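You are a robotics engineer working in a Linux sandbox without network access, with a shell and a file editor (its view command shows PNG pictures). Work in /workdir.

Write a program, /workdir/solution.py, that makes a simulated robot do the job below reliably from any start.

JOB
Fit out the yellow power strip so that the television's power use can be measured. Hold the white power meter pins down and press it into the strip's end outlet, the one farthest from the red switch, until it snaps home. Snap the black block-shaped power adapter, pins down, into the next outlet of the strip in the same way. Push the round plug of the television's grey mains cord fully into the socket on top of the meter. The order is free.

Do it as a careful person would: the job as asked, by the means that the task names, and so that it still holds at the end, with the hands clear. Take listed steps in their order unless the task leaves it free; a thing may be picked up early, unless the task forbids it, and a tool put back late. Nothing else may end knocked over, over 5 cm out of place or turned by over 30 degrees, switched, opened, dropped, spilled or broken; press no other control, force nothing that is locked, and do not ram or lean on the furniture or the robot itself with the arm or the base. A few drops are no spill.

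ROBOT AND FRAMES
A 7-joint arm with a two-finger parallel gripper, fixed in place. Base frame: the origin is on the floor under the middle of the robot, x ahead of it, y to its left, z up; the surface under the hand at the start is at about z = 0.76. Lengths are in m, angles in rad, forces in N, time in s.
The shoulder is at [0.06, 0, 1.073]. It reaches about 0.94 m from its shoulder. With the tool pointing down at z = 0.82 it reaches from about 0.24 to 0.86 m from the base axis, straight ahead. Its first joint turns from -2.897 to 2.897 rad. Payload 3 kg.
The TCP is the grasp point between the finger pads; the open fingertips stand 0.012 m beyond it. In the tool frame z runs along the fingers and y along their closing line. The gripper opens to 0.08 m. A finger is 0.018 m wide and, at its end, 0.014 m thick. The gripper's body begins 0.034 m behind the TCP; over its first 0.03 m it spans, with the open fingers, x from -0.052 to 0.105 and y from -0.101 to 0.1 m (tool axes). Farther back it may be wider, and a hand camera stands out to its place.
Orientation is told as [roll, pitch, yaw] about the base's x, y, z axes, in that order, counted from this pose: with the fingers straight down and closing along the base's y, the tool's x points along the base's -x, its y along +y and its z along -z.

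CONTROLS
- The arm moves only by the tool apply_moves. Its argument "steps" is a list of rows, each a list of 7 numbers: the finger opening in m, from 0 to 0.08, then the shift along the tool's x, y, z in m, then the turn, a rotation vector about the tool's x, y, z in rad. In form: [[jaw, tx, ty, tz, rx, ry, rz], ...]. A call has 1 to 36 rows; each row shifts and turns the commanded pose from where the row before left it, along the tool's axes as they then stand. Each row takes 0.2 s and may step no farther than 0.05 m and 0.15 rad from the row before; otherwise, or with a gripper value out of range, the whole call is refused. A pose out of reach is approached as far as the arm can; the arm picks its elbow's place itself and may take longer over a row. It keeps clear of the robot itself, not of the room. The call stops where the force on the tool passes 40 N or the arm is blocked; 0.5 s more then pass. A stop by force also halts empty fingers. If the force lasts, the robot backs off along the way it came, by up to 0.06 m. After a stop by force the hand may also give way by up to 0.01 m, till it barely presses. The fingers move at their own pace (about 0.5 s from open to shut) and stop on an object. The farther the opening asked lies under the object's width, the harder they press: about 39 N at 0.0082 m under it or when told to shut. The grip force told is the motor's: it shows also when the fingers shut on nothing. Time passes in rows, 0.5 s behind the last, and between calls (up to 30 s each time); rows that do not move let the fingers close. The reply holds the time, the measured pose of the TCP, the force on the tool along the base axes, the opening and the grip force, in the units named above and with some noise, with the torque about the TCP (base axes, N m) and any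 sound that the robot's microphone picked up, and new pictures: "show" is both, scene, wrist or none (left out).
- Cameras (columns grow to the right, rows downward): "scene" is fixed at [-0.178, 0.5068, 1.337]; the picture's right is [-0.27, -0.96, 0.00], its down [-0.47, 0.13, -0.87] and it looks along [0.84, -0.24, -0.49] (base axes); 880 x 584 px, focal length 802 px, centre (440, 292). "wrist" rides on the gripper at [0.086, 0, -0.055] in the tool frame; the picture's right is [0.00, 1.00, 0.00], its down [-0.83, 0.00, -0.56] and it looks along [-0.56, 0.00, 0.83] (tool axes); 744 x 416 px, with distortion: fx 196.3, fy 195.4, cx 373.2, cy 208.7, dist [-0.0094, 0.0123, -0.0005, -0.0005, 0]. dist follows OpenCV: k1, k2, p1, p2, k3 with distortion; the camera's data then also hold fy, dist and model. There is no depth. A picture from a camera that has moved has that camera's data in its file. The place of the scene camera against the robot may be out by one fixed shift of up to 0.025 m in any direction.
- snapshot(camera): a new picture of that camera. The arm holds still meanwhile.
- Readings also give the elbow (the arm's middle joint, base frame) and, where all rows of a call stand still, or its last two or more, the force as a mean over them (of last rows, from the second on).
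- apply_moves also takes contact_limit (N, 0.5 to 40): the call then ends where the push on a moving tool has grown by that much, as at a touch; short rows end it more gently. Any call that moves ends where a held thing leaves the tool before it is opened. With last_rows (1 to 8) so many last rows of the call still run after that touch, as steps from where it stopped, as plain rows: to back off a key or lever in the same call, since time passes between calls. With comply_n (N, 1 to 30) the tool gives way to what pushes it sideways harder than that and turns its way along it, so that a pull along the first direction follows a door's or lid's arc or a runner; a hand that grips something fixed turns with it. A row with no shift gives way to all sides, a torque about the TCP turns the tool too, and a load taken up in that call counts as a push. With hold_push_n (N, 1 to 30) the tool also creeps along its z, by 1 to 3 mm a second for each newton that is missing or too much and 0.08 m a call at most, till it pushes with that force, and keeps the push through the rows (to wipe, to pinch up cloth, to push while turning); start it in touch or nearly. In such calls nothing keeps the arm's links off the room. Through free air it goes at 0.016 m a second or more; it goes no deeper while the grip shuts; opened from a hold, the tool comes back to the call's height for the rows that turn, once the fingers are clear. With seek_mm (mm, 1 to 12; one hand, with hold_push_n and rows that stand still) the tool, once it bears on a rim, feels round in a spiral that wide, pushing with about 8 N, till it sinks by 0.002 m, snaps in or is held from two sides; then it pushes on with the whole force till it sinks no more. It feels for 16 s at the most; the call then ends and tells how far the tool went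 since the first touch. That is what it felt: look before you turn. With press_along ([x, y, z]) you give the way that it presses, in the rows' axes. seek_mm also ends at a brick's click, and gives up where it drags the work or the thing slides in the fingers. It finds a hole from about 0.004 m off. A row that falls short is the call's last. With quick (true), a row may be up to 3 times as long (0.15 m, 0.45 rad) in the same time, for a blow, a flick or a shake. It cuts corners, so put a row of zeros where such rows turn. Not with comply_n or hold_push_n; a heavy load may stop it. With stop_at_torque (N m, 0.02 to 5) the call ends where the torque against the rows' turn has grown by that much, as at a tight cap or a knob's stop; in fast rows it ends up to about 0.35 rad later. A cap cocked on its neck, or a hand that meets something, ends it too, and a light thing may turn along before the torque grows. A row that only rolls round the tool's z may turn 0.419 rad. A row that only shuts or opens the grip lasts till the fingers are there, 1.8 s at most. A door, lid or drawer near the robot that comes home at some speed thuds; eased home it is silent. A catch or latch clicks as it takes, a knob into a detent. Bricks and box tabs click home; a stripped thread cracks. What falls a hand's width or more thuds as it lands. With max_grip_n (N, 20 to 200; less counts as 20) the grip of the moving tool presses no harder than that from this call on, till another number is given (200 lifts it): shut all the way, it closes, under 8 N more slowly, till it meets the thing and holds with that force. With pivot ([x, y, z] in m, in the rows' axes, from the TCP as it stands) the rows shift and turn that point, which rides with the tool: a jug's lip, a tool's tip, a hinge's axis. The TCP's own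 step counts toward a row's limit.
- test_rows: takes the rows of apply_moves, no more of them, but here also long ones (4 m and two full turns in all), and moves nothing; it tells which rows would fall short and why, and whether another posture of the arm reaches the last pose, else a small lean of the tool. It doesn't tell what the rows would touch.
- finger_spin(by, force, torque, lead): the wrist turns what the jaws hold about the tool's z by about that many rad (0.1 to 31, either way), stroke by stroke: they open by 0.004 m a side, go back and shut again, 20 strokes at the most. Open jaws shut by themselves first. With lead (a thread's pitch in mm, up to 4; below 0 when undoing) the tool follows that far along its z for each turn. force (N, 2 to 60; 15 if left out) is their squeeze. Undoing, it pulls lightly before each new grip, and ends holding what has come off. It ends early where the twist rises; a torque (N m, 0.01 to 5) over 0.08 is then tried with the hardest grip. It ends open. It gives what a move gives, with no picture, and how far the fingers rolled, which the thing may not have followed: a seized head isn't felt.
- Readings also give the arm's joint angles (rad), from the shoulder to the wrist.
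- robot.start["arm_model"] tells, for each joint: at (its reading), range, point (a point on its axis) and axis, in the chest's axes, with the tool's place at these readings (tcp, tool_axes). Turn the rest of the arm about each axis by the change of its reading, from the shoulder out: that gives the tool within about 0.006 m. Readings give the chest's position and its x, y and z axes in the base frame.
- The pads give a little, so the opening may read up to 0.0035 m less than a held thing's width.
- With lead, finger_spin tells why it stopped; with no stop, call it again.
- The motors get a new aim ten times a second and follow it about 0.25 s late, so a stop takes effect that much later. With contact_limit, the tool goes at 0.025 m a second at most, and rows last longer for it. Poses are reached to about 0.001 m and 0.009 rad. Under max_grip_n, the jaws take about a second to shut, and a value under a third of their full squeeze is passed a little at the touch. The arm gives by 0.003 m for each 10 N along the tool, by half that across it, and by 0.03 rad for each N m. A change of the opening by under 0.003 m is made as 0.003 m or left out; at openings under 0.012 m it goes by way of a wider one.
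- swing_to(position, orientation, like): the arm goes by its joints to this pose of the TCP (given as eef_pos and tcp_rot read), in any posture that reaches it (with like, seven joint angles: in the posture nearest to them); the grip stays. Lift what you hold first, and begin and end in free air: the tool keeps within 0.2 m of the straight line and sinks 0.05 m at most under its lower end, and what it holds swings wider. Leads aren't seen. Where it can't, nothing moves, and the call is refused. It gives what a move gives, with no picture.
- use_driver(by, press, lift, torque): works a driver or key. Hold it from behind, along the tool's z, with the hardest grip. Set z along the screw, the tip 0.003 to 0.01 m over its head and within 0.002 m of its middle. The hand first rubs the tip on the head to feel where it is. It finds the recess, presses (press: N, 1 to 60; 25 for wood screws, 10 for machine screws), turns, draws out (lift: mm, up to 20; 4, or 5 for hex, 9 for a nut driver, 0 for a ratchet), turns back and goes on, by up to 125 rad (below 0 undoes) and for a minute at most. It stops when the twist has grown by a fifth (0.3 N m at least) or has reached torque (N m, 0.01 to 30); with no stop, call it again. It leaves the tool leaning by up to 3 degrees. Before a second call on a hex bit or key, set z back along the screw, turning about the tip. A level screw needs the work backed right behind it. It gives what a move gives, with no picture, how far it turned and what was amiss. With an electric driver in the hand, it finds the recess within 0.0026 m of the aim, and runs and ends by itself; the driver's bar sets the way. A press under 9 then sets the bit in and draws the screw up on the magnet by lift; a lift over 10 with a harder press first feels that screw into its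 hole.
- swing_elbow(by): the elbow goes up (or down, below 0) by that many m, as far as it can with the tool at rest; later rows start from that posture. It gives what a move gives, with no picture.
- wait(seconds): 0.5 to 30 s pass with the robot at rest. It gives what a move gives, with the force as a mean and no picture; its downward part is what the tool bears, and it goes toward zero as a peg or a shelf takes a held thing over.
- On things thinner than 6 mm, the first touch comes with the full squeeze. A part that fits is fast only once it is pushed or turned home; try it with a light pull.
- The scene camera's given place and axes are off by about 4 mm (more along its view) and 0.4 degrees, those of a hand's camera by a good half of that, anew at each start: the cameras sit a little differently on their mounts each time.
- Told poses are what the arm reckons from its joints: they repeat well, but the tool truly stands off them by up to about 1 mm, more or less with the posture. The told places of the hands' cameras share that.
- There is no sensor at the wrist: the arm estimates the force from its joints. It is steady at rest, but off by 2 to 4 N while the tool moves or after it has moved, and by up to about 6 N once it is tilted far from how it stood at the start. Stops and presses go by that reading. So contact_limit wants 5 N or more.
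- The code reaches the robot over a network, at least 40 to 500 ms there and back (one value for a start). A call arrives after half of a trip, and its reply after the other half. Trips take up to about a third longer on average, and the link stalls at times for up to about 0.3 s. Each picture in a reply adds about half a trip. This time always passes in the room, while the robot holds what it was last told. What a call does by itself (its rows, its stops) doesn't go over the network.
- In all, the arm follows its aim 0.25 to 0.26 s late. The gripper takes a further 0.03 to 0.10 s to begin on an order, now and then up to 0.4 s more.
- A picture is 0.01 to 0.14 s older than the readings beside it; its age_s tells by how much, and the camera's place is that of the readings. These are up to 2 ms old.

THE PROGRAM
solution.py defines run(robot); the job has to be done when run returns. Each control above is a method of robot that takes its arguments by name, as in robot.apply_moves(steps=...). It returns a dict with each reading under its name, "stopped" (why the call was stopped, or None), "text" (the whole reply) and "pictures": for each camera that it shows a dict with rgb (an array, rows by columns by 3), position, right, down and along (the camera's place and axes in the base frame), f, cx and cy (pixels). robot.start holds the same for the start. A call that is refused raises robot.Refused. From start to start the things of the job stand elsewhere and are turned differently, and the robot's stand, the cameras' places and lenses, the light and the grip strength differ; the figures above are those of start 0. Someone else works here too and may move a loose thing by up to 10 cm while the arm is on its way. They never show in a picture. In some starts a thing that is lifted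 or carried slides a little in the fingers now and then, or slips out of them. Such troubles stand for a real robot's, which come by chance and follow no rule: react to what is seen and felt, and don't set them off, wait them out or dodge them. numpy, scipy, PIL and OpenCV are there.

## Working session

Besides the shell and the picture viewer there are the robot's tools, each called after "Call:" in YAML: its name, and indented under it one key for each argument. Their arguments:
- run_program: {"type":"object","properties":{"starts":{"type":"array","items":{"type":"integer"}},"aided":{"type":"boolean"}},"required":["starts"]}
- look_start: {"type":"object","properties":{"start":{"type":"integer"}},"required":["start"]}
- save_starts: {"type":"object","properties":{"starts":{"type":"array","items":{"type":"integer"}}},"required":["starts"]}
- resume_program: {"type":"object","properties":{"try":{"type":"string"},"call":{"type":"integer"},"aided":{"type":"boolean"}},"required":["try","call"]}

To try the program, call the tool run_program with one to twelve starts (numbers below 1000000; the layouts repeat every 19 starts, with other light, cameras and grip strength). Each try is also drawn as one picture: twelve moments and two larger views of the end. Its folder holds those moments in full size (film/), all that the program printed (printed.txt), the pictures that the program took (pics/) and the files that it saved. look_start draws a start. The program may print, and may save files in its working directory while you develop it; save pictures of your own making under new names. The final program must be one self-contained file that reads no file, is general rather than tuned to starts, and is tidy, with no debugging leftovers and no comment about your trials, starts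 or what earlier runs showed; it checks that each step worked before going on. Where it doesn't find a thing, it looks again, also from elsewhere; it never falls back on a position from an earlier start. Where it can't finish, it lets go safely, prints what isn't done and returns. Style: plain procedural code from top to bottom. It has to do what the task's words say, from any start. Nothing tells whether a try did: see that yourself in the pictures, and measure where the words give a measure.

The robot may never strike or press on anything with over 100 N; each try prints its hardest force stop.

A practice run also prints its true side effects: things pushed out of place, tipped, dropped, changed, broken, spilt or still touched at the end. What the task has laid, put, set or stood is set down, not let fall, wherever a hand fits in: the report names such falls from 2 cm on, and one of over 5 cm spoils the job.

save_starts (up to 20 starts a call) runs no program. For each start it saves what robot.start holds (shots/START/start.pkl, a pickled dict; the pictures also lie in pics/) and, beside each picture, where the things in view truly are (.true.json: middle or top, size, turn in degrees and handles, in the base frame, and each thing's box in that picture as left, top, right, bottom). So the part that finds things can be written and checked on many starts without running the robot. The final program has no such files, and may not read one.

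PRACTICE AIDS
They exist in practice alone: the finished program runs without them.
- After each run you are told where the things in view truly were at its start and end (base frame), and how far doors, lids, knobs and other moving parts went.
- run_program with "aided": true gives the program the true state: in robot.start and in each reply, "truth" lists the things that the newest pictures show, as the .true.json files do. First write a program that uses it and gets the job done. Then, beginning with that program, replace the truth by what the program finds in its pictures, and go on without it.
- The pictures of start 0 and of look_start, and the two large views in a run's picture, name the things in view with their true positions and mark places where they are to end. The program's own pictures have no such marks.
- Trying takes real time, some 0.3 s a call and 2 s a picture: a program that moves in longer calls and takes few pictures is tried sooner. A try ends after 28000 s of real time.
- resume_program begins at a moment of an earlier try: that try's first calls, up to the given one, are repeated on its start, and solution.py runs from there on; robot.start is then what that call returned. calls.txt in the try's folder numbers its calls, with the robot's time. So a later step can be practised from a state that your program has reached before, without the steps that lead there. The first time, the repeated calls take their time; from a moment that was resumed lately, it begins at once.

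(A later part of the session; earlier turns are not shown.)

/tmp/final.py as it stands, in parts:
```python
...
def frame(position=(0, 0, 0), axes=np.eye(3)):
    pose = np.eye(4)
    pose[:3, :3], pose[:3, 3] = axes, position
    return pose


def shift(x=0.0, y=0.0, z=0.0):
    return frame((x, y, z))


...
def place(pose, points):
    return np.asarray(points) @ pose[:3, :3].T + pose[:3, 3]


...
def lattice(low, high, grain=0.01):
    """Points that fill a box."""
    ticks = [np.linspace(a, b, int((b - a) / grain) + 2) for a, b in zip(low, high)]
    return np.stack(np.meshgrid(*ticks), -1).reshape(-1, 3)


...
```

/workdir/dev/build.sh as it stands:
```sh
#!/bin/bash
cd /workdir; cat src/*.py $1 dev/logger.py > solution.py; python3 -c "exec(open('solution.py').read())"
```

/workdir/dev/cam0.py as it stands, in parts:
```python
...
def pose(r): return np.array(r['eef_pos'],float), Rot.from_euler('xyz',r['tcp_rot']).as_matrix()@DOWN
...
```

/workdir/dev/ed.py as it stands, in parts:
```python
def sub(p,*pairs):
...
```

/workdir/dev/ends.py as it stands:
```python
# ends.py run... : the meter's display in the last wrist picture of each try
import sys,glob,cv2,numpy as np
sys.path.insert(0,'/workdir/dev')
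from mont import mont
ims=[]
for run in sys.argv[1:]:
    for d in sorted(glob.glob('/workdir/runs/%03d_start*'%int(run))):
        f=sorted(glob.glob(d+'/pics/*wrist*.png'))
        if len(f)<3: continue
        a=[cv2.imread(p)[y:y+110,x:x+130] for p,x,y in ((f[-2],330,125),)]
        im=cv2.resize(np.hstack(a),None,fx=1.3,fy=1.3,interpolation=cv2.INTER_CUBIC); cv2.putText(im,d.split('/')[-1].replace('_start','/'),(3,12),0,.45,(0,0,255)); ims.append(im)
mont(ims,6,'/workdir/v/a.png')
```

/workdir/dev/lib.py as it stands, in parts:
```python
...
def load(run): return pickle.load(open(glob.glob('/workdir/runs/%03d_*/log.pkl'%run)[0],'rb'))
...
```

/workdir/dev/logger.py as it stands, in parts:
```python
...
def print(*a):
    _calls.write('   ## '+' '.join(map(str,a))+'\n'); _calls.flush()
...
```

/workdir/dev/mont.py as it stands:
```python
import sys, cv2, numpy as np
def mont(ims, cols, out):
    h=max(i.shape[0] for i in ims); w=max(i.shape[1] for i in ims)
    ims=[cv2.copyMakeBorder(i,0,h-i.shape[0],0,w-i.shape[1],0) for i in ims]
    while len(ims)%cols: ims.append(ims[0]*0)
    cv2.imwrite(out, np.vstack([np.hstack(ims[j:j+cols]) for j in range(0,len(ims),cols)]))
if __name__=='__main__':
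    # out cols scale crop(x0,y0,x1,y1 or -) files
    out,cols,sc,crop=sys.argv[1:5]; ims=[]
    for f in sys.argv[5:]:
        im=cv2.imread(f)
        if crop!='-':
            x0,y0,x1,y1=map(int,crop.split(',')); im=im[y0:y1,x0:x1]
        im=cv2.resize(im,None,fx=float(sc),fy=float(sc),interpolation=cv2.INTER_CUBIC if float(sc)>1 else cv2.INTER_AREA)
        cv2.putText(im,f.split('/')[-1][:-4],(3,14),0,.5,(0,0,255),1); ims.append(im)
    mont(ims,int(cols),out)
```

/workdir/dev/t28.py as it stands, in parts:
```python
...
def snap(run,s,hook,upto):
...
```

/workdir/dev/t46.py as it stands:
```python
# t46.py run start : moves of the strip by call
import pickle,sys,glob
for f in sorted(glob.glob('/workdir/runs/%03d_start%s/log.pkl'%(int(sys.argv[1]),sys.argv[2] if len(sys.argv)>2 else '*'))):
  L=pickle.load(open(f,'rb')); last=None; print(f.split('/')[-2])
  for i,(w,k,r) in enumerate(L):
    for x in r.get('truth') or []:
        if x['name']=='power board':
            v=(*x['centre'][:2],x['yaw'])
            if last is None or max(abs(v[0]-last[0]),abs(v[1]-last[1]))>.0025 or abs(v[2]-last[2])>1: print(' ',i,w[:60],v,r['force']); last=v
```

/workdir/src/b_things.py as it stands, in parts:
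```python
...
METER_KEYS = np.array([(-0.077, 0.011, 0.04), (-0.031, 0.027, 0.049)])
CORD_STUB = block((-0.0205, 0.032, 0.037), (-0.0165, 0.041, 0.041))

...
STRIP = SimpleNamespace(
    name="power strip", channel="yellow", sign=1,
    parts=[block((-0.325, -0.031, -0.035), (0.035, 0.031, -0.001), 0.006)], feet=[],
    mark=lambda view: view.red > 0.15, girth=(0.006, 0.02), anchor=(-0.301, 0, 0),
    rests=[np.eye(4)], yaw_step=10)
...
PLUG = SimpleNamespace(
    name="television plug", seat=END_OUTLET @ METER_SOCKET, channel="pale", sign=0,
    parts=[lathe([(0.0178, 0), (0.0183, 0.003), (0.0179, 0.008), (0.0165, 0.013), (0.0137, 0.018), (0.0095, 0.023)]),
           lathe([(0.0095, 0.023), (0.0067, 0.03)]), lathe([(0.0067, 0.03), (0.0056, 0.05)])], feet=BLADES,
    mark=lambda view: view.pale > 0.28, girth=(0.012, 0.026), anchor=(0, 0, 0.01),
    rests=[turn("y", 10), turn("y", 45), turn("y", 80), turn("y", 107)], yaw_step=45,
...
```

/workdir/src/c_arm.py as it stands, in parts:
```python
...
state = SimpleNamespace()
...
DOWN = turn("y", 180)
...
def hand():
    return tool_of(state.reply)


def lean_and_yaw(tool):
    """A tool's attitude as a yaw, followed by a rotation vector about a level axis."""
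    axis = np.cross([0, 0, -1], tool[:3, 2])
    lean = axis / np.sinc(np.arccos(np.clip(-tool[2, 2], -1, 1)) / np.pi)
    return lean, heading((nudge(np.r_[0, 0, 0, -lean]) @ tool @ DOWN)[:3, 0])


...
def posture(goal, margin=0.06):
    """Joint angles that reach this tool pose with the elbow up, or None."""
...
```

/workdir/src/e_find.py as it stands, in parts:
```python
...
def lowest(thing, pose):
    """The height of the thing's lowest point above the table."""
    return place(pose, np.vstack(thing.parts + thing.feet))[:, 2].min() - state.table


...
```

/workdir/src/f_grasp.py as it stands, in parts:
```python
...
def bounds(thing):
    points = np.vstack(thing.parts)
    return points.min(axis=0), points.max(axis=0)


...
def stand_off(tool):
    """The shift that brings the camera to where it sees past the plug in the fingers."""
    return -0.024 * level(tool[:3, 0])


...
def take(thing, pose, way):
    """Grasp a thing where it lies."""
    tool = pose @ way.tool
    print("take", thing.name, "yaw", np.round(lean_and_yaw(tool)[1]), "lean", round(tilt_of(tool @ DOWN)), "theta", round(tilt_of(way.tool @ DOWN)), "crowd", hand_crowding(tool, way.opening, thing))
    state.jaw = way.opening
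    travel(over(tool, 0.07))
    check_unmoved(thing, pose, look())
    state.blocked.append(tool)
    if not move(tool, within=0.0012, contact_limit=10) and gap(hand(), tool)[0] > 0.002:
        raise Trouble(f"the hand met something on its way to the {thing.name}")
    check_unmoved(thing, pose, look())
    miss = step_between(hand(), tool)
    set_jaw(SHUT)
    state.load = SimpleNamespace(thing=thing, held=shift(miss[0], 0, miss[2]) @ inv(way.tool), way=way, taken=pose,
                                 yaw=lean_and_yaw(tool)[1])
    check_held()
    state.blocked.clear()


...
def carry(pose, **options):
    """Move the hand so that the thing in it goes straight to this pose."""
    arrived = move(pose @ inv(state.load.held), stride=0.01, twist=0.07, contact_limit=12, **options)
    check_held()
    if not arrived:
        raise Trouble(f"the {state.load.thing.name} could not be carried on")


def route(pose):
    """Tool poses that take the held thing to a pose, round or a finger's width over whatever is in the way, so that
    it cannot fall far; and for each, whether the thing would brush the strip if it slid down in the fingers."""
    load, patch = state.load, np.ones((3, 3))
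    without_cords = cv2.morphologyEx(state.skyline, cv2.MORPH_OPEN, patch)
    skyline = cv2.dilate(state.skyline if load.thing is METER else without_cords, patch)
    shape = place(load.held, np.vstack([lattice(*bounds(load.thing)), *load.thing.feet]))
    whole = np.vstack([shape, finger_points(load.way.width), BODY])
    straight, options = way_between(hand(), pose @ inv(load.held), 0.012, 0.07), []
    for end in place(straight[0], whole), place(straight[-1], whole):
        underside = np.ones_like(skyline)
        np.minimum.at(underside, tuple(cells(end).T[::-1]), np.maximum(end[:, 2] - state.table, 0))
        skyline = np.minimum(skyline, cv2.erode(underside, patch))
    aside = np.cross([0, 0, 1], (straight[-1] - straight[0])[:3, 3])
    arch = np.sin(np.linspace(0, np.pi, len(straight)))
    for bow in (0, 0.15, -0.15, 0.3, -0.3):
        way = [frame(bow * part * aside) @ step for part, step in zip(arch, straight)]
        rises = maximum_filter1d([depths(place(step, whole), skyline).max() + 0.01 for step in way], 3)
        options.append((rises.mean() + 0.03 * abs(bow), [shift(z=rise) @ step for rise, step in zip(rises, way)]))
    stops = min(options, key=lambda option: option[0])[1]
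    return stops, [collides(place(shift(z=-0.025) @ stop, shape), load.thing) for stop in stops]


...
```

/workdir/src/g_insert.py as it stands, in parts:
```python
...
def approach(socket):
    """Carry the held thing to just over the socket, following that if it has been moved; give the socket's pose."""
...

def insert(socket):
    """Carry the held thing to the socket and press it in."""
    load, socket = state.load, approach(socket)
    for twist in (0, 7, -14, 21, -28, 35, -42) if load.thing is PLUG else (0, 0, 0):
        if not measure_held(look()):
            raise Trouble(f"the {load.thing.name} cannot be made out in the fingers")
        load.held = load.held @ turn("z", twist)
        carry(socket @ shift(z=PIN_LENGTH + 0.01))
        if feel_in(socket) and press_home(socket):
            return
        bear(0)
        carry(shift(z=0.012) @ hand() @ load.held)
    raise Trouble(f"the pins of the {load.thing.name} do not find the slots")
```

```bash
cd /workdir; cat > /tmp/e.py <<'E'
import sys; sys.path.insert(0,'/workdir/dev')
from ed import sub
sub('b_things.py',('''CORD_STUB = ''','''CORD_ARCH = lattice((-0.02, -0.02, 0.05), (0.02, 0.02, 0.095))  # where the stiff cord bends behind the plug
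CORD_STUB = '''))
sub('f_grasp.py',
('''    shape = place(load.held, np.vstack([lattice(*bounds(load.thing)), *load.thing.feet]))
''','''    cord = [CORD_ARCH] * (load.thing is PLUG)
    shape = place(load.held, np.vstack([lattice(*bounds(load.thing)), *load.thing.feet, *cord]))
'''),
('''                                 yaw=lean_and_yaw(tool)[1])''','''                                 yaw=lean_and_yaw(tool)[1], roll=state.reply["joint angles"][6])'''))
sub('g_insert.py',
('''def insert(socket):''','''def twists_to_try():
    """Turns of the held thing against its reckoned pose; when the wrist rolls far, the cord turns the plug back."""
    if state.load.thing is not PLUG:
        return np.zeros(3)
    roll = state.reply["joint angles"][6] - state.load.roll
    twists = (0, 8, 16, 24, 32, -8, -16) if abs(roll) > 2.8 else (0, 7, -7, 14, -14, 21, -21)
    return np.copysign(1, roll) * np.array(twists)


def insert(socket):'''),
('''    for twist in (0, 7, -14, 21, -28, 35, -42) if load.thing is PLUG else (0, 0, 0):''','''    for twist in np.diff(twists_to_try(), prepend=0):'''),
('''        carry(shift(z=0.012) @ hand() @ load.held)
''','''        carry(shift(z=0.012) @ hand() @ load.held)
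        socket = approach(socket)
'''))
E
python3 /tmp/e.py; cat > dev/t55.py <<'E'
from t28 import *
H,(thing,pose,way)=snap(44,133,'take',210); globals().update(H); H['print']=lambda *a:None
tool=pose@way.tool; socket=state.places[STRIP.name]@PLUG.seat
state.reply=dict(state.reply,eef_pos=tool[:3,3],tcp_rot=Rotation.from_matrix((tool@DOWN)[:3,:3]).as_euler('xyz')); state.reply['joint angles']=posture(tool)
state.load=SimpleNamespace(thing=thing,held=inv(way.tool),way=way)
for arch in (CORD_ARCH[:1]*0,CORD_ARCH):
    H['CORD_ARCH']=arch
    stops,r=route(frame(stand_off(socket@way.tool))@socket@shift(z=.028))
    print([int(1000*lowest(thing,p@state.load.held)) for p in stops[::2]],sum(r),stops[len(stops)//2][:3,3])
E
cd dev; python3 t55.py; W=170 ./mv.sh 044 133 336 352 | cut -c1-170 | grep -v "look<\|## held"
```

```text
[15, 18, 18, 18, 17, 17, 16, 15, 15, 14, 13, 13, 13, 14, 44, 50, 52, 55, 62, 68, 78, 85, 89, 89, 89, 90, 90, 90] 22 [0.6127 0.4196 0.8247]
[15, 18, 18, 18, 17, 17, 16, 15, 15, 14, 13, 13, 33, 41, 48, 50, 52, 55, 62, 68, 78, 85, 89, 89, 89, 90, 90, 90] 28 [0.6127 0.4196 0.8553]
 ## truth plug: dyaw -54 tilt 29/30 d [ 0. -0. -0.]
 ## transport [76, 78, 77, 68, 65, 64, 62, 61, 60, 58, 48, 12]
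337 transport<set_down<put_back<plug_in cl12 n13 p[0.6054, 0.4219, 0.8216] r[-32.1 11.2 121.6] F[-0.4, 0.3, 1.4] op0.0108  
 ## truth plug: dyaw -49 tilt 44/44 d [-0. -0. -0.]
 ## transport [11, 10, 12, 12, 13, 12, 10, 10, 10, 11, 12, 12]
339 transport<set_down<put_back<plug_in cl12 n11 p[0.6042, 0.3934, 0.8137] r[-22.7 32.8 156.4] F[-0.1, 1.8, 0.4] op0.0108  
 ## truth plug: dyaw -53 tilt 52/54 d [-0. -0. -1.]
 ## transport [10, 11, 12, 13, 15, 15, 16, 14, 15, 15, 15, 15]
341 transport<set_down<put_back<plug_in cl12 n11 p[0.6025, 0.3655, 0.8133] r[ 6. 45.9 -155.9] F[-0.6, 2.0, 0.5] op0.0106  
 ## truth plug: dyaw -84 tilt 58/63 d [-1. -1. 0.]
 ## transport [16, 16, 16, 17, 17, 17, 17, 15]
343 transport<set_down<put_back<plug_in cl12 n7 p[0.6015, 0.3506, 0.8109] r[ 27.5 44.1 -127.5] F[-0.5, 1.6, 0.9] op0.0106  
 ## truth plug: dyaw -96 tilt 61/64 d [-0. -0. -1.]
345 move<carry<transport<set_down<put_back cl12 n2 p[0.6013, 0.3509, 0.8108] r[ 27.5 44.1 -127.5] F[-0.7, 1.6, 0.8] op0.0106  
346 move<carry<transport<set_down<put_back cl12 n2 p[0.6013, 0.3509, 0.8107] r[ 28.1 44. -126.6] F[-0.3, 2.3, 1.1] op0.0106  
347 move<carry<transport<set_down<put_back cl12 n1 p[0.6013, 0.3509, 0.8107] r[ 28.1 44. -126.6] F[-0.3, 2.4, 1.0] op0.0106  
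 ## While putting it back: the television plug could not be carried on.
348 move<put_back<plug_in cl5 n25 p[0.6013, 0.3517, 0.8044] r[ 27.9 43.6 -126.7] F[-0.1, 0.3, 3.2] op0.0106  
349 move<put_back<plug_in cl5 n23 p[0.6021, 0.3521, 0.7986] r[ 27.8 43.4 -126.7] F[0.9, 0.2, 3.0] op0.0106  
350 move<put_back<plug_in cl5 n22 p[0.6023, 0.3512, 0.7985] r[ 27.8 43.7 -127.2] F[1.2, 1.4, 5.5] op0.0106  stopped in row 2: the force on the tool changed by as much as 
351 set_jaw<let_go<put_back<plug_in  n4 p[0.6014, 0.3505, 0.7976] r[ 27.8 43.7 -127.2] F[-0.3, 1.6, 1.3] op0.0347  
352 move<rise_freely<let_go<put_back<plug_in  n1 p[0.5973, 0.3562, 0.8174] r[ 27.8 43.7 -127.2] F[-0.7, 1.4, 1.3] op0.0347  
```

```bash
cd /workdir; dev/build.sh; cat > dev/s.sh <<'E'
#!/bin/bash
# short summary of a run
/workdir/dev/q.sh $1 $2 | grep -v "inspect adapter\|take television\|inspect television plug 0.[789]\|in socket\|still adapter" | cut -c1-130
E
chmod +x dev/s.sh
```

```text
(no output)
```

Call:
run_program:
  starts: [152,158,146,144,150,151]
  aided: true

```text
start 152: the program ran to its end; ended at 679 s after 330 calls; force stops 0; side effects: none; picture: runs/045_start152/film.png
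truly, at the start (base frame, m): second board outlet middle [0.493, 0.57, 0.794], turned -33.0 degrees; right board outlet middle [0.6, 0.5, 0.794], turned -33.0 degrees; television plug middle [0.625, 0.359, 0.783], turned 152.0 degrees; meter outlet middle [0.427, 0.337, 0.82], turned -52.0 degrees; power meter middle [0.409, 0.359, 0.782], turned -52.0 degrees; meter reset key middle [0.416, 0.382, 0.81], slid to -0.0 (shut 0.0, open 0.001); light pen plug middle [0.732, 0.168, 0.767], turned 45.0 degrees; meter mode key middle [0.402, 0.4, 0.804], slid to -0.0 (shut 0.0, open 0.001); light pen middle [0.828, 0.128, 0.767], turned -45.0 degrees
truly, at the end (base frame, m): television plug middle [0.617, 0.519, 0.857], turned -28.0 degrees; meter outlet middle [0.617, 0.519, 0.838], turned -28.0 degrees; meter reset key middle [0.588, 0.556, 0.84], slid to -0.0 (shut 0.0, open 0.001); meter mode key middle [0.567, 0.567, 0.84], slid to -0.0 (shut 0.0, open 0.001); power meter middle [0.585, 0.536, 0.809], turned -28.0 degrees; power adapter middle [0.5, 0.579, 0.811], turned -29.0 degrees; gamepad plug middle [0.756, 0.521, 0.791], turned -91.0 degrees; power board middle [0.487, 0.59, 0.777], turned -29.0 degrees; gamepad cord middle [0.772, 0.595, 0.767]; console power switch middle [0.862, 0.435, 0.832], slid to 0.012 (shut 0.0, open 0.012); console reset button middle [0.862, 0.403, 0.831], slid to -0.0 (shut 0.0, open 0.003); game cartridge middle [0.901, 0.474, 0.828], turned -91.0 degrees; phono plug middle [0.718, 0.736, 0.765], turned -37.0 degrees; adapter cord middle [0.785, 0.703, 0.77]; sixteen-bit game console middle [0.891, 0.474, 0.794], turned -91.0 degrees; phono plug middle [0.731, 0.75, 0.765], turned -27.0 degrees
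truly, parts that move: meter reset key slides from 0 (shut) to 1 (open) mm: -0 at the start, -0 to -0 on the way, -0 at the end; meter mode key slides from 0 (shut) to 1 (open) mm: -0 at the start, -0 to -0 on the way, -0 at the end; console reset button slides from 0 (shut) to 3 (open) mm: -0 at the start, -0 to -0 on the way, -0 at the end; console power switch slides from 0 (shut) to 12 (open) mm: 12 at the start, 12 to 12 on the way, 12 at the end; power board switch turns from -12 (shut) to 12 (open) degrees: 12 at the start, 12 to 12 on the way, 12 at the end; universal remote mute key slides from 0 (shut) to 1 (open) mm: -0 at the start, -0 to -0 on the way, -0 at the end; universal remote louder key slides from 0 (shut) to 1 (open) mm: -0 at the start, -0 to -0 on the way, -0 at the end

start 158: the program ran to its end; ended at 985 s after 566 calls; force stops 0; side effects: none; picture: runs/045_start158/film.png
truly, at the start (base frame, m): second board outlet middle [0.458, 0.535, 0.794], turned -33.0 degrees; right board outlet middle [0.565, 0.465, 0.794], turned -33.0 degrees; television plug middle [0.54, 0.33, 0.783], turned 62.0 degrees; meter outlet middle [0.391, 0.301, 0.82], turned -52.0 degrees; meter reset key middle [0.381, 0.346, 0.81], slid to -0.0 (shut 0.0, open 0.001); power meter middle [0.374, 0.323, 0.782], turned -52.0 degrees; meter mode key middle [0.366, 0.364, 0.804], slid to -0.0 (shut 0.0, open 0.001); power adapter middle [0.344, 0.471, 0.791], turned -45.0 degrees; light pen plug middle [0.696, 0.132, 0.767], turned 45.0 degrees; power board middle [0.443, 0.544, 0.777], turned -33.0 degrees; gamepad plug middle [0.72, 0.486, 0.791], turned -91.0 degrees
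truly, at the end (base frame, m): television plug middle [0.568, 0.464, 0.857], turned -33.0 degrees; meter outlet middle [0.567, 0.463, 0.838], turned -33.0 degrees; meter reset key middle [0.542, 0.503, 0.84], slid to -0.0 (shut 0.0, open 0.001); meter mode key middle [0.522, 0.516, 0.84], slid to -0.0 (shut 0.0, open 0.001); power meter middle [0.537, 0.483, 0.809], turned -33.0 degrees; power adapter middle [0.456, 0.532, 0.811], turned -33.0 degrees; gamepad plug middle [0.72, 0.486, 0.791], turned -91.0 degrees; power board middle [0.443, 0.544, 0.777], turned -33.0 degrees; console power switch middle [0.827, 0.399, 0.832], slid to 0.012 (shut 0.0, open 0.012); gamepad cord middle [0.737, 0.559, 0.767]; console reset button middle [0.826, 0.367, 0.831], slid to -0.0 (shut 0.0, open 0.003); game cartridge middle [0.866, 0.438, 0.828], turned -91.0 degrees; sixteen-bit game console middle [0.856, 0.438, 0.794], turned -91.0 degrees; phono plug middle [0.683, 0.7, 0.765], turned -37.0 degrees; adapter cord middle [0.75, 0.666, 0.771]; phono plug middle [0.696, 0.715, 0.765], turned -27.0 degrees
truly, parts that move: meter reset key slides from 0 (shut) to 1 (open) mm: -0 at the start, -0 to -0 on the way, -0 at the end; meter mode key slides from 0 (shut) to 1 (open) mm: -0 at the start, -0 to -0 on the way, -0 at the end; power board switch turns from -12 (shut) to 12 (open) degrees: 12 at the start, 12 to 12 on the way, 12 at the end; console power switch slides from 0 (shut) to 12 (open) mm: 12 at the start, 12 to 12 on the way, 12 at the end; console reset button slides from 0 (shut) to 3 (open) mm: -0 at the start, -0 to -0 on the way, -0 at the end; universal remote mute key slides from 0 (shut) to 1 (open) mm: -0 at the start, -0 to -0 on the way, -0 at the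 end; universal remote louder key slides from 0 (shut) to 1 (open) mm: -0 at the start, -0 to -0 on the way, -0 at the end

start 146: the program ran to its end; ended at 512 s after 295 calls; force stops 0; side effects: none; picture: runs/045_start146/film.png
truly, at the start (base frame, m): second board outlet middle [0.493, 0.57, 0.794], turned -33.0 degrees; right board outlet middle [0.6, 0.5, 0.794], turned -33.0 degrees; television plug middle [0.533, 0.294, 0.786], turned 165.0 degrees; meter outlet middle [0.427, 0.336, 0.82], turned -52.0 degrees; power meter middle [0.409, 0.359, 0.782], turned -52.0 degrees; meter reset key middle [0.416, 0.381, 0.81], slid to -0.0 (shut 0.0, open 0.001); meter mode key middle [0.402, 0.4, 0.804], slid to -0.0 (shut 0.0, open 0.001)
truly, at the end (base frame, m): television plug middle [0.602, 0.499, 0.858], turned -33.0 degrees; meter outlet middle [0.602, 0.499, 0.838], turned -33.0 degrees; meter reset key middle [0.577, 0.538, 0.84], slid to -0.0 (shut 0.0, open 0.001); meter mode key middle [0.557, 0.552, 0.84], slid to -0.0 (shut 0.0, open 0.001); power meter middle [0.572, 0.519, 0.809], turned -33.0 degrees; power adapter middle [0.491, 0.567, 0.811], turned -33.0 degrees; gamepad plug middle [0.756, 0.521, 0.791], turned -91.0 degrees; power board middle [0.478, 0.579, 0.777], turned -33.0 degrees; console power switch middle [0.862, 0.434, 0.832], slid to 0.012 (shut 0.0, open 0.012); gamepad cord middle [0.772, 0.595, 0.767]; console reset button middle [0.862, 0.402, 0.831], slid to -0.0 (shut 0.0, open 0.003); game cartridge middle [0.901, 0.474, 0.828], turned -91.0 degrees; sixteen-bit game console middle [0.891, 0.474, 0.794], turned -91.0 degrees; phono plug middle [0.719, 0.736, 0.765], turned -37.0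 degrees; adapter cord middle [0.785, 0.702, 0.771]; phono plug middle [0.731, 0.75, 0.765], turned -27.0 degrees
truly, parts that move: meter reset key slides from 0 (shut) to 1 (open) mm: -0 at the start, -0 to -0 on the way, -0 at the end; meter mode key slides from 0 (shut) to 1 (open) mm: -0 at the start, -0 to -0 on the way, -0 at the end; console reset button slides from 0 (shut) to 3 (open) mm: -0 at the start, -0 to -0 on the way, -0 at the end; console power switch slides from 0 (shut) to 12 (open) mm: 12 at the start, 12 to 12 on the way, 12 at the end; power board switch turns from -12 (shut) to 12 (open) degrees: 12 at the start, 12 to 12 on the way, 12 at the end; television remote power key slides from 0 (shut) to 1 (open) mm: -0 at the start, -0 to -0 on the way, -0 at the end

start 144: the program ran to its end; ended at 520 s after 299 calls; force stops 0; side effects: none; picture: runs/045_start144/film.png
truly, at the start (base frame, m): second board outlet middle [0.493, 0.57, 0.794], turned -33.0 degrees; right board outlet middle [0.6, 0.5, 0.794], turned -33.0 degrees; television plug middle [0.497, 0.233, 0.793], turned -105.0 degrees; meter outlet middle [0.427, 0.337, 0.82], turned -52.0 degrees; meter reset key middle [0.416, 0.382, 0.81], slid to -0.0 (shut 0.0, open 0.001); power meter middle [0.409, 0.359, 0.782], turned -52.0 degrees; meter mode key middle [0.402, 0.4, 0.804], slid to -0.0 (shut 0.0, open 0.001); light pen plug middle [0.732, 0.168, 0.767], turned 45.0 degrees; light pen middle [0.828, 0.128, 0.767], turned -45.0 degrees; television mains cord middle [0.863, 0.171, 0.792]; power adapter middle [0.379, 0.506, 0.791], turned -45.0 degrees; phono plug middle [0.849, 0.312, 0.765], turned 164.0 degrees
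truly, at the end (base frame, m): television plug middle [0.604, 0.496, 0.857], turned -34.0 degrees; meter outlet middle [0.603, 0.495, 0.838], turned -33.0 degrees; meter reset key middle [0.578, 0.535, 0.84], slid to -0.0 (shut 0.0, open 0.001); meter mode key middle [0.558, 0.548, 0.84], slid to -0.0 (shut 0.0, open 0.001); power meter middle [0.573, 0.515, 0.809], turned -33.0 degrees; power adapter middle [0.492, 0.565, 0.811], turned -34.0 degrees; gamepad plug middle [0.756, 0.521, 0.791], turned -91.0 degrees; power board middle [0.48, 0.577, 0.777], turned -34.0 degrees; console power switch middle [0.862, 0.435, 0.832], slid to 0.012 (shut 0.0, open 0.012); gamepad cord middle [0.772, 0.595, 0.767]; console reset button middle [0.862, 0.403, 0.831], slid to -0.0 (shut 0.0, open 0.003); game cartridge middle [0.901, 0.474, 0.828], turned -91.0 degrees; sixteen-bit game console middle [0.891, 0.474, 0.794], turned -91.0 degrees; phono plug middle [0.718, 0.736, 0.765], turned -37.0 degrees; adapter cord middle [0.785, 0.703, 0.771]; phono plug middle [0.731, 0.75, 0.765], turned -27.0 degrees
truly, parts that move: meter reset key slides from 0 (shut) to 1 (open) mm: -0 at the start, -0 to -0 on the way, -0 at the end; meter mode key slides from 0 (shut) to 1 (open) mm: -0 at the start, -0 to -0 on the way, -0 at the end; power board switch turns from -12 (shut) to 12 (open) degrees: 12 at the start, 12 to 12 on the way, 12 at the end; console power switch slides from 0 (shut) to 12 (open) mm: 12 at the start, 12 to 12 on the way, 12 at the end; console reset button slides from 0 (shut) to 3 (open) mm: -0 at the start, -0 to -0 on the way, -0 at the end; universal remote mute key slides from 0 (shut) to 1 (open) mm: -0 at the start, -0 to -0 on the way, -0 at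 the end; universal remote louder key slides from 0 (shut) to 1 (open) mm: -0 at the start, -0 to -0 on the way, -0 at the end; television remote power key slides from 0 (shut) to 1 (open) mm: -0 at the start, -0 to -0 on the way, -0 at the end

start 150: the program ran to its end; ended at 724 s after 370 calls; force stops 0; side effects: none; picture: runs/045_start150/film.png
truly, at the start (base frame, m): second board outlet middle [0.493, 0.499, 0.794], turned -33.0 degrees; right board outlet middle [0.6, 0.429, 0.794], turned -33.0 degrees; television plug middle [0.508, 0.087, 0.789], turned -91.0 degrees; meter outlet middle [0.427, 0.266, 0.82], turned -52.0 degrees; meter reset key middle [0.416, 0.311, 0.81], slid to -0.0 (shut 0.0, open 0.001); power meter middle [0.409, 0.288, 0.782], turned -52.0 degrees; meter mode key middle [0.402, 0.329, 0.804], slid to -0.0 (shut 0.0, open 0.001); power adapter middle [0.379, 0.436, 0.791], turned -45.0 degrees
truly, at the end (base frame, m): television plug middle [0.605, 0.427, 0.858], turned -33.0 degrees; meter outlet middle [0.603, 0.426, 0.838], turned -33.0 degrees; meter reset key middle [0.578, 0.466, 0.84], slid to -0.0 (shut 0.0, open 0.001); meter mode key middle [0.558, 0.479, 0.84], slid to -0.0 (shut 0.0, open 0.001); power meter middle [0.573, 0.446, 0.809], turned -33.0 degrees; power adapter middle [0.492, 0.494, 0.811], turned -33.0 degrees; gamepad plug middle [0.756, 0.45, 0.791], turned -91.0 degrees; power board middle [0.479, 0.507, 0.777], turned -33.0 degrees; console power switch middle [0.862, 0.364, 0.832], slid to 0.012 (shut 0.0, open 0.012); gamepad cord middle [0.772, 0.524, 0.767]; console reset button middle [0.862, 0.332, 0.831], slid to -0.0 (shut 0.0, open 0.003); game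 cartridge middle [0.901, 0.403, 0.828], turned -91.0 degrees; sixteen-bit game console middle [0.891, 0.403, 0.794], turned -91.0 degrees; phono plug middle [0.719, 0.665, 0.765], turned -37.0 degrees; adapter cord middle [0.785, 0.631, 0.771]; phono plug middle [0.731, 0.679, 0.765], turned -27.0 degrees
truly, parts that move: meter reset key slides from 0 (shut) to 1 (open) mm: -0 at the start, -0 to -0 on the way, -0 at the end; meter mode key slides from 0 (shut) to 1 (open) mm: -0 at the start, -0 to -0 on the way, -0 at the end; power board switch turns from -12 (shut) to 12 (open) degrees: 12 at the start, 12 to 12 on the way, 12 at the end; console power switch slides from 0 (shut) to 12 (open) mm: 12 at the start, 12 to 12 on the way, 12 at the end; console reset button slides from 0 (shut) to 3 (open) mm: -0 at the start, -0 to -0 on the way, -0 at the end; universal remote mute key slides from 0 (shut) to 1 (open) mm: -0 at the start, -0 to -0 on the way, -0 at the end; universal remote louder key slides from 0 (shut) to 1 (open) mm: -0 at the start, -0 to -0 on the way, -0 at the end; television remote power key slides from 0 (shut) to 1 (open) mm: -0 at the start, -0 to -0 on the way, -0 at the end

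start 151: the program ran to its end; ended at 548 s after 329 calls; force stops 0; side effects: none; picture: runs/045_start151/film.png
truly, at the start (base frame, m): second board outlet middle [0.493, 0.641, 0.794], turned -33.0 degrees; right board outlet middle [0.6, 0.571, 0.794], turned -33.0 degrees; television plug middle [0.548, 0.289, 0.793], turned 141.0 degrees; meter outlet middle [0.427, 0.407, 0.82], turned -52.0 degrees; meter mode key middle [0.402, 0.47, 0.804], slid to -0.0 (shut 0.0, open 0.001); meter reset key middle [0.416, 0.452, 0.81], slid to -0.0 (shut 0.0, open 0.001); power meter middle [0.409, 0.429, 0.782], turned -52.0 degrees; power adapter middle [0.379, 0.577, 0.791], turned -45.0 degrees
truly, at the end (base frame, m): television plug middle [0.605, 0.571, 0.857], turned -33.0 degrees; meter outlet middle [0.604, 0.571, 0.838], turned -33.0 degrees; meter reset key middle [0.579, 0.61, 0.84], slid to -0.0 (shut 0.0, open 0.001); meter mode key middle [0.559, 0.623, 0.84], slid to -0.0 (shut 0.0, open 0.001); power meter middle [0.574, 0.591, 0.809], turned -33.0 degrees; power adapter middle [0.493, 0.639, 0.811], turned -33.0 degrees; power board middle [0.48, 0.651, 0.777], turned -33.0 degrees; gamepad plug middle [0.756, 0.592, 0.791], turned -91.0 degrees; gamepad cord middle [0.772, 0.665, 0.767]; game cartridge middle [0.901, 0.544, 0.828], turned -91.0 degrees; power board switch middle [0.349, 0.736, 0.796], turned to 12.0 degrees (shut -12.0, open 12.0); sixteen-bit game console middle [0.891, 0.544, 0.794], turned -91.0 degrees; phono plug middle [0.719, 0.806, 0.765], turned -37.0 degrees; adapter cord middle [0.785, 0.773, 0.771]; phono plug middle [0.731, 0.821, 0.765], turned -27.0 degrees; phono plug middle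 [0.849, 0.383, 0.765], turned 164.0 degrees
truly, parts that move: meter mode key slides from 0 (shut) to 1 (open) mm: -0 at the start, -0 to -0 on the way, -0 at the end; meter reset key slides from 0 (shut) to 1 (open) mm: -0 at the start, -0 to -0 on the way, -0 at the end; power board switch turns from -12 (shut) to 12 (open) degrees: 12 at the start, 12 to 12 on the way, 12 at the end; universal remote mute key slides from 0 (shut) to 1 (open) mm: -0 at the start, -0 to -0 on the way, -0 at the end; console power switch slides from 0 (shut) to 12 (open) mm: 12 at the start, 12 to 12 on the way, 12 at the end; console reset button slides from 0 (shut) to 3 (open) mm: -0 at the start, -0 to -0 on the way, -0 at the end; television remote power key slides from 0 (shut) to 1 (open) mm: -0 at the start, -0 to -0 on the way, -0 at the end; television remote source key slides from 0 (shut) to 1 (open) mm: -0 at the start, -0 to -0 on the way, -0 at the end
```

```bash
cd /workdir; dev/s.sh 045 | head -60; python3 dev/t46.py 45 | grep -v inspect_strip | cut -c1-120
```

```text
=== 045_start144
101 STRIP (array([0.604, 0.499]), np.float64(-33.1))
242 twist 7 0.66 3.21 1.1 yaw -106 dyaw -1
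=== 045_start146
134 held 0.97 [2.6 -0.8 -11.5 0.1 1.4 -0.1]
217 twist 2 0.65 9.09 1.63 yaw 176 dyaw 11
248 seek failed dyaw 4 tilt 5/1
=== 045_start150
215 twist 3 0.64 6.59 2.0 yaw -89 dyaw 2
224 held 0.87 [0. 0. -7.8 0.2 16.7 -0. ]
241 seek failed dyaw 30 tilt 2/1
255 seek failed dyaw 30 tilt 8/1
270 seek failed dyaw 36 tilt 4/0
283 seek failed dyaw 20 tilt 4/0
299 seek failed dyaw 41 tilt 2/1
313 seek failed dyaw 10 tilt 3/0
331 press 32 6.0 [-0.3, 2.4, -0.2]
334 press 35 2.9 [0.5, 2.5, 3.0]
336 held 0.32 [0. 0. -0. -0.9 -8.9 -0.2]
337 rock 0 0 False [-6.6, -1.9, 24.5]
338 rock 4 0 False [-10.6, -0.3, 24.5]
339 rock 4 60 True [-11.6, -3.2, 24.2]
=== 045_start151
258 twist 7 0.69 2.1 0.5 yaw 143 dyaw 2
=== 045_start152
226 twist 2 0.75 12.45 3.93 yaw 158 dyaw 5
262 socket 1 [-0.3 27.1 0. 0. 0. 5.1]
272 seek failed dyaw -18 tilt 1/0
286 seek failed dyaw -19 tilt 1/0
=== 045_start158
209 twist 2 0.69 10.11 2.38 yaw 64 dyaw 2
222 held 0.85 [-0. -0.2 -5.2 0.8 7.2 0.9]
250 seek failed dyaw -35 tilt 3/1
262 seek failed dyaw -35 tilt 1/1
274 seek failed dyaw -30 tilt 1/1
282 held 0.42 [-0. 0.1 -0.1 -0.2 1.7 -0.1]
290 seek failed dyaw -46 tilt 2/1
302 seek failed dyaw -26 tilt 3/1
317 seek failed dyaw -51 tilt 4/0
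327 seek failed dyaw -18 tilt 3/1
334 Starting afresh: the pins of the television plug do not find the slots.
357 held 0.89 [-0. 0.1 -4.3 -3.4 32.5 0.1]
363 While putting it back: the television plug met something on its way.
426 twist 2 0.75 9.58 2.73 yaw 94 dyaw 1
432 Starting afresh: the television plug is no longer where it was.
489 twist 3 0.83 5.67 1.5 yaw 104 dyaw -0
519 seek failed dyaw -3 tilt 1/0
045_start144
  64 feel_in<insert<advance<plug_in (0.482, 0.578, -33.0) [1.4, 0.7, -2.1]
045_start146
  5 travel<look<guesses_for<find<advance<plug_in (0.479, 0.579, -33.0) [1.2, 0.3, -0.4]
045_start150
  1 travel<look<guesses_for<find<advance<plug_in (0.479, 0.508, -33.0) [-2.8, -0.9, -0.7]
045_start151
  307 move<let_go<advance<plug_in (0.481, 0.653, -33.0) [-1.5, 2.1, -6.0]
045_start152
  5 travel<look<guesses_for<find<advance<plug_in (0.478, 0.579, -33.0) [-0.5, 1.1, -0.2]
  240 transport<approach<insert<advance<plug_in (0.487, 0.591, -28.0) [0.4, 1.5, -1.0]
045_start158
  0 start (0.443, 0.544, -33.0) [0.0, 0.0, 0.0]
```

```bash
cd /workdir; ls; wc -l src/*; cd dev; python3 ends.py 044 045
```

```text
dev
pics
runs
shots
solution.py
src
start0
v
   18 src/a_head.py
   76 src/b_geom.py
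   63 src/b_things.py
  160 src/c_arm.py
  215 src/d_see.py
  243 src/e_find.py
  445 src/f_grasp.py
  108 src/f_plug.py
  116 src/g_insert.py
  114 src/h_main.py
 1558 total
```

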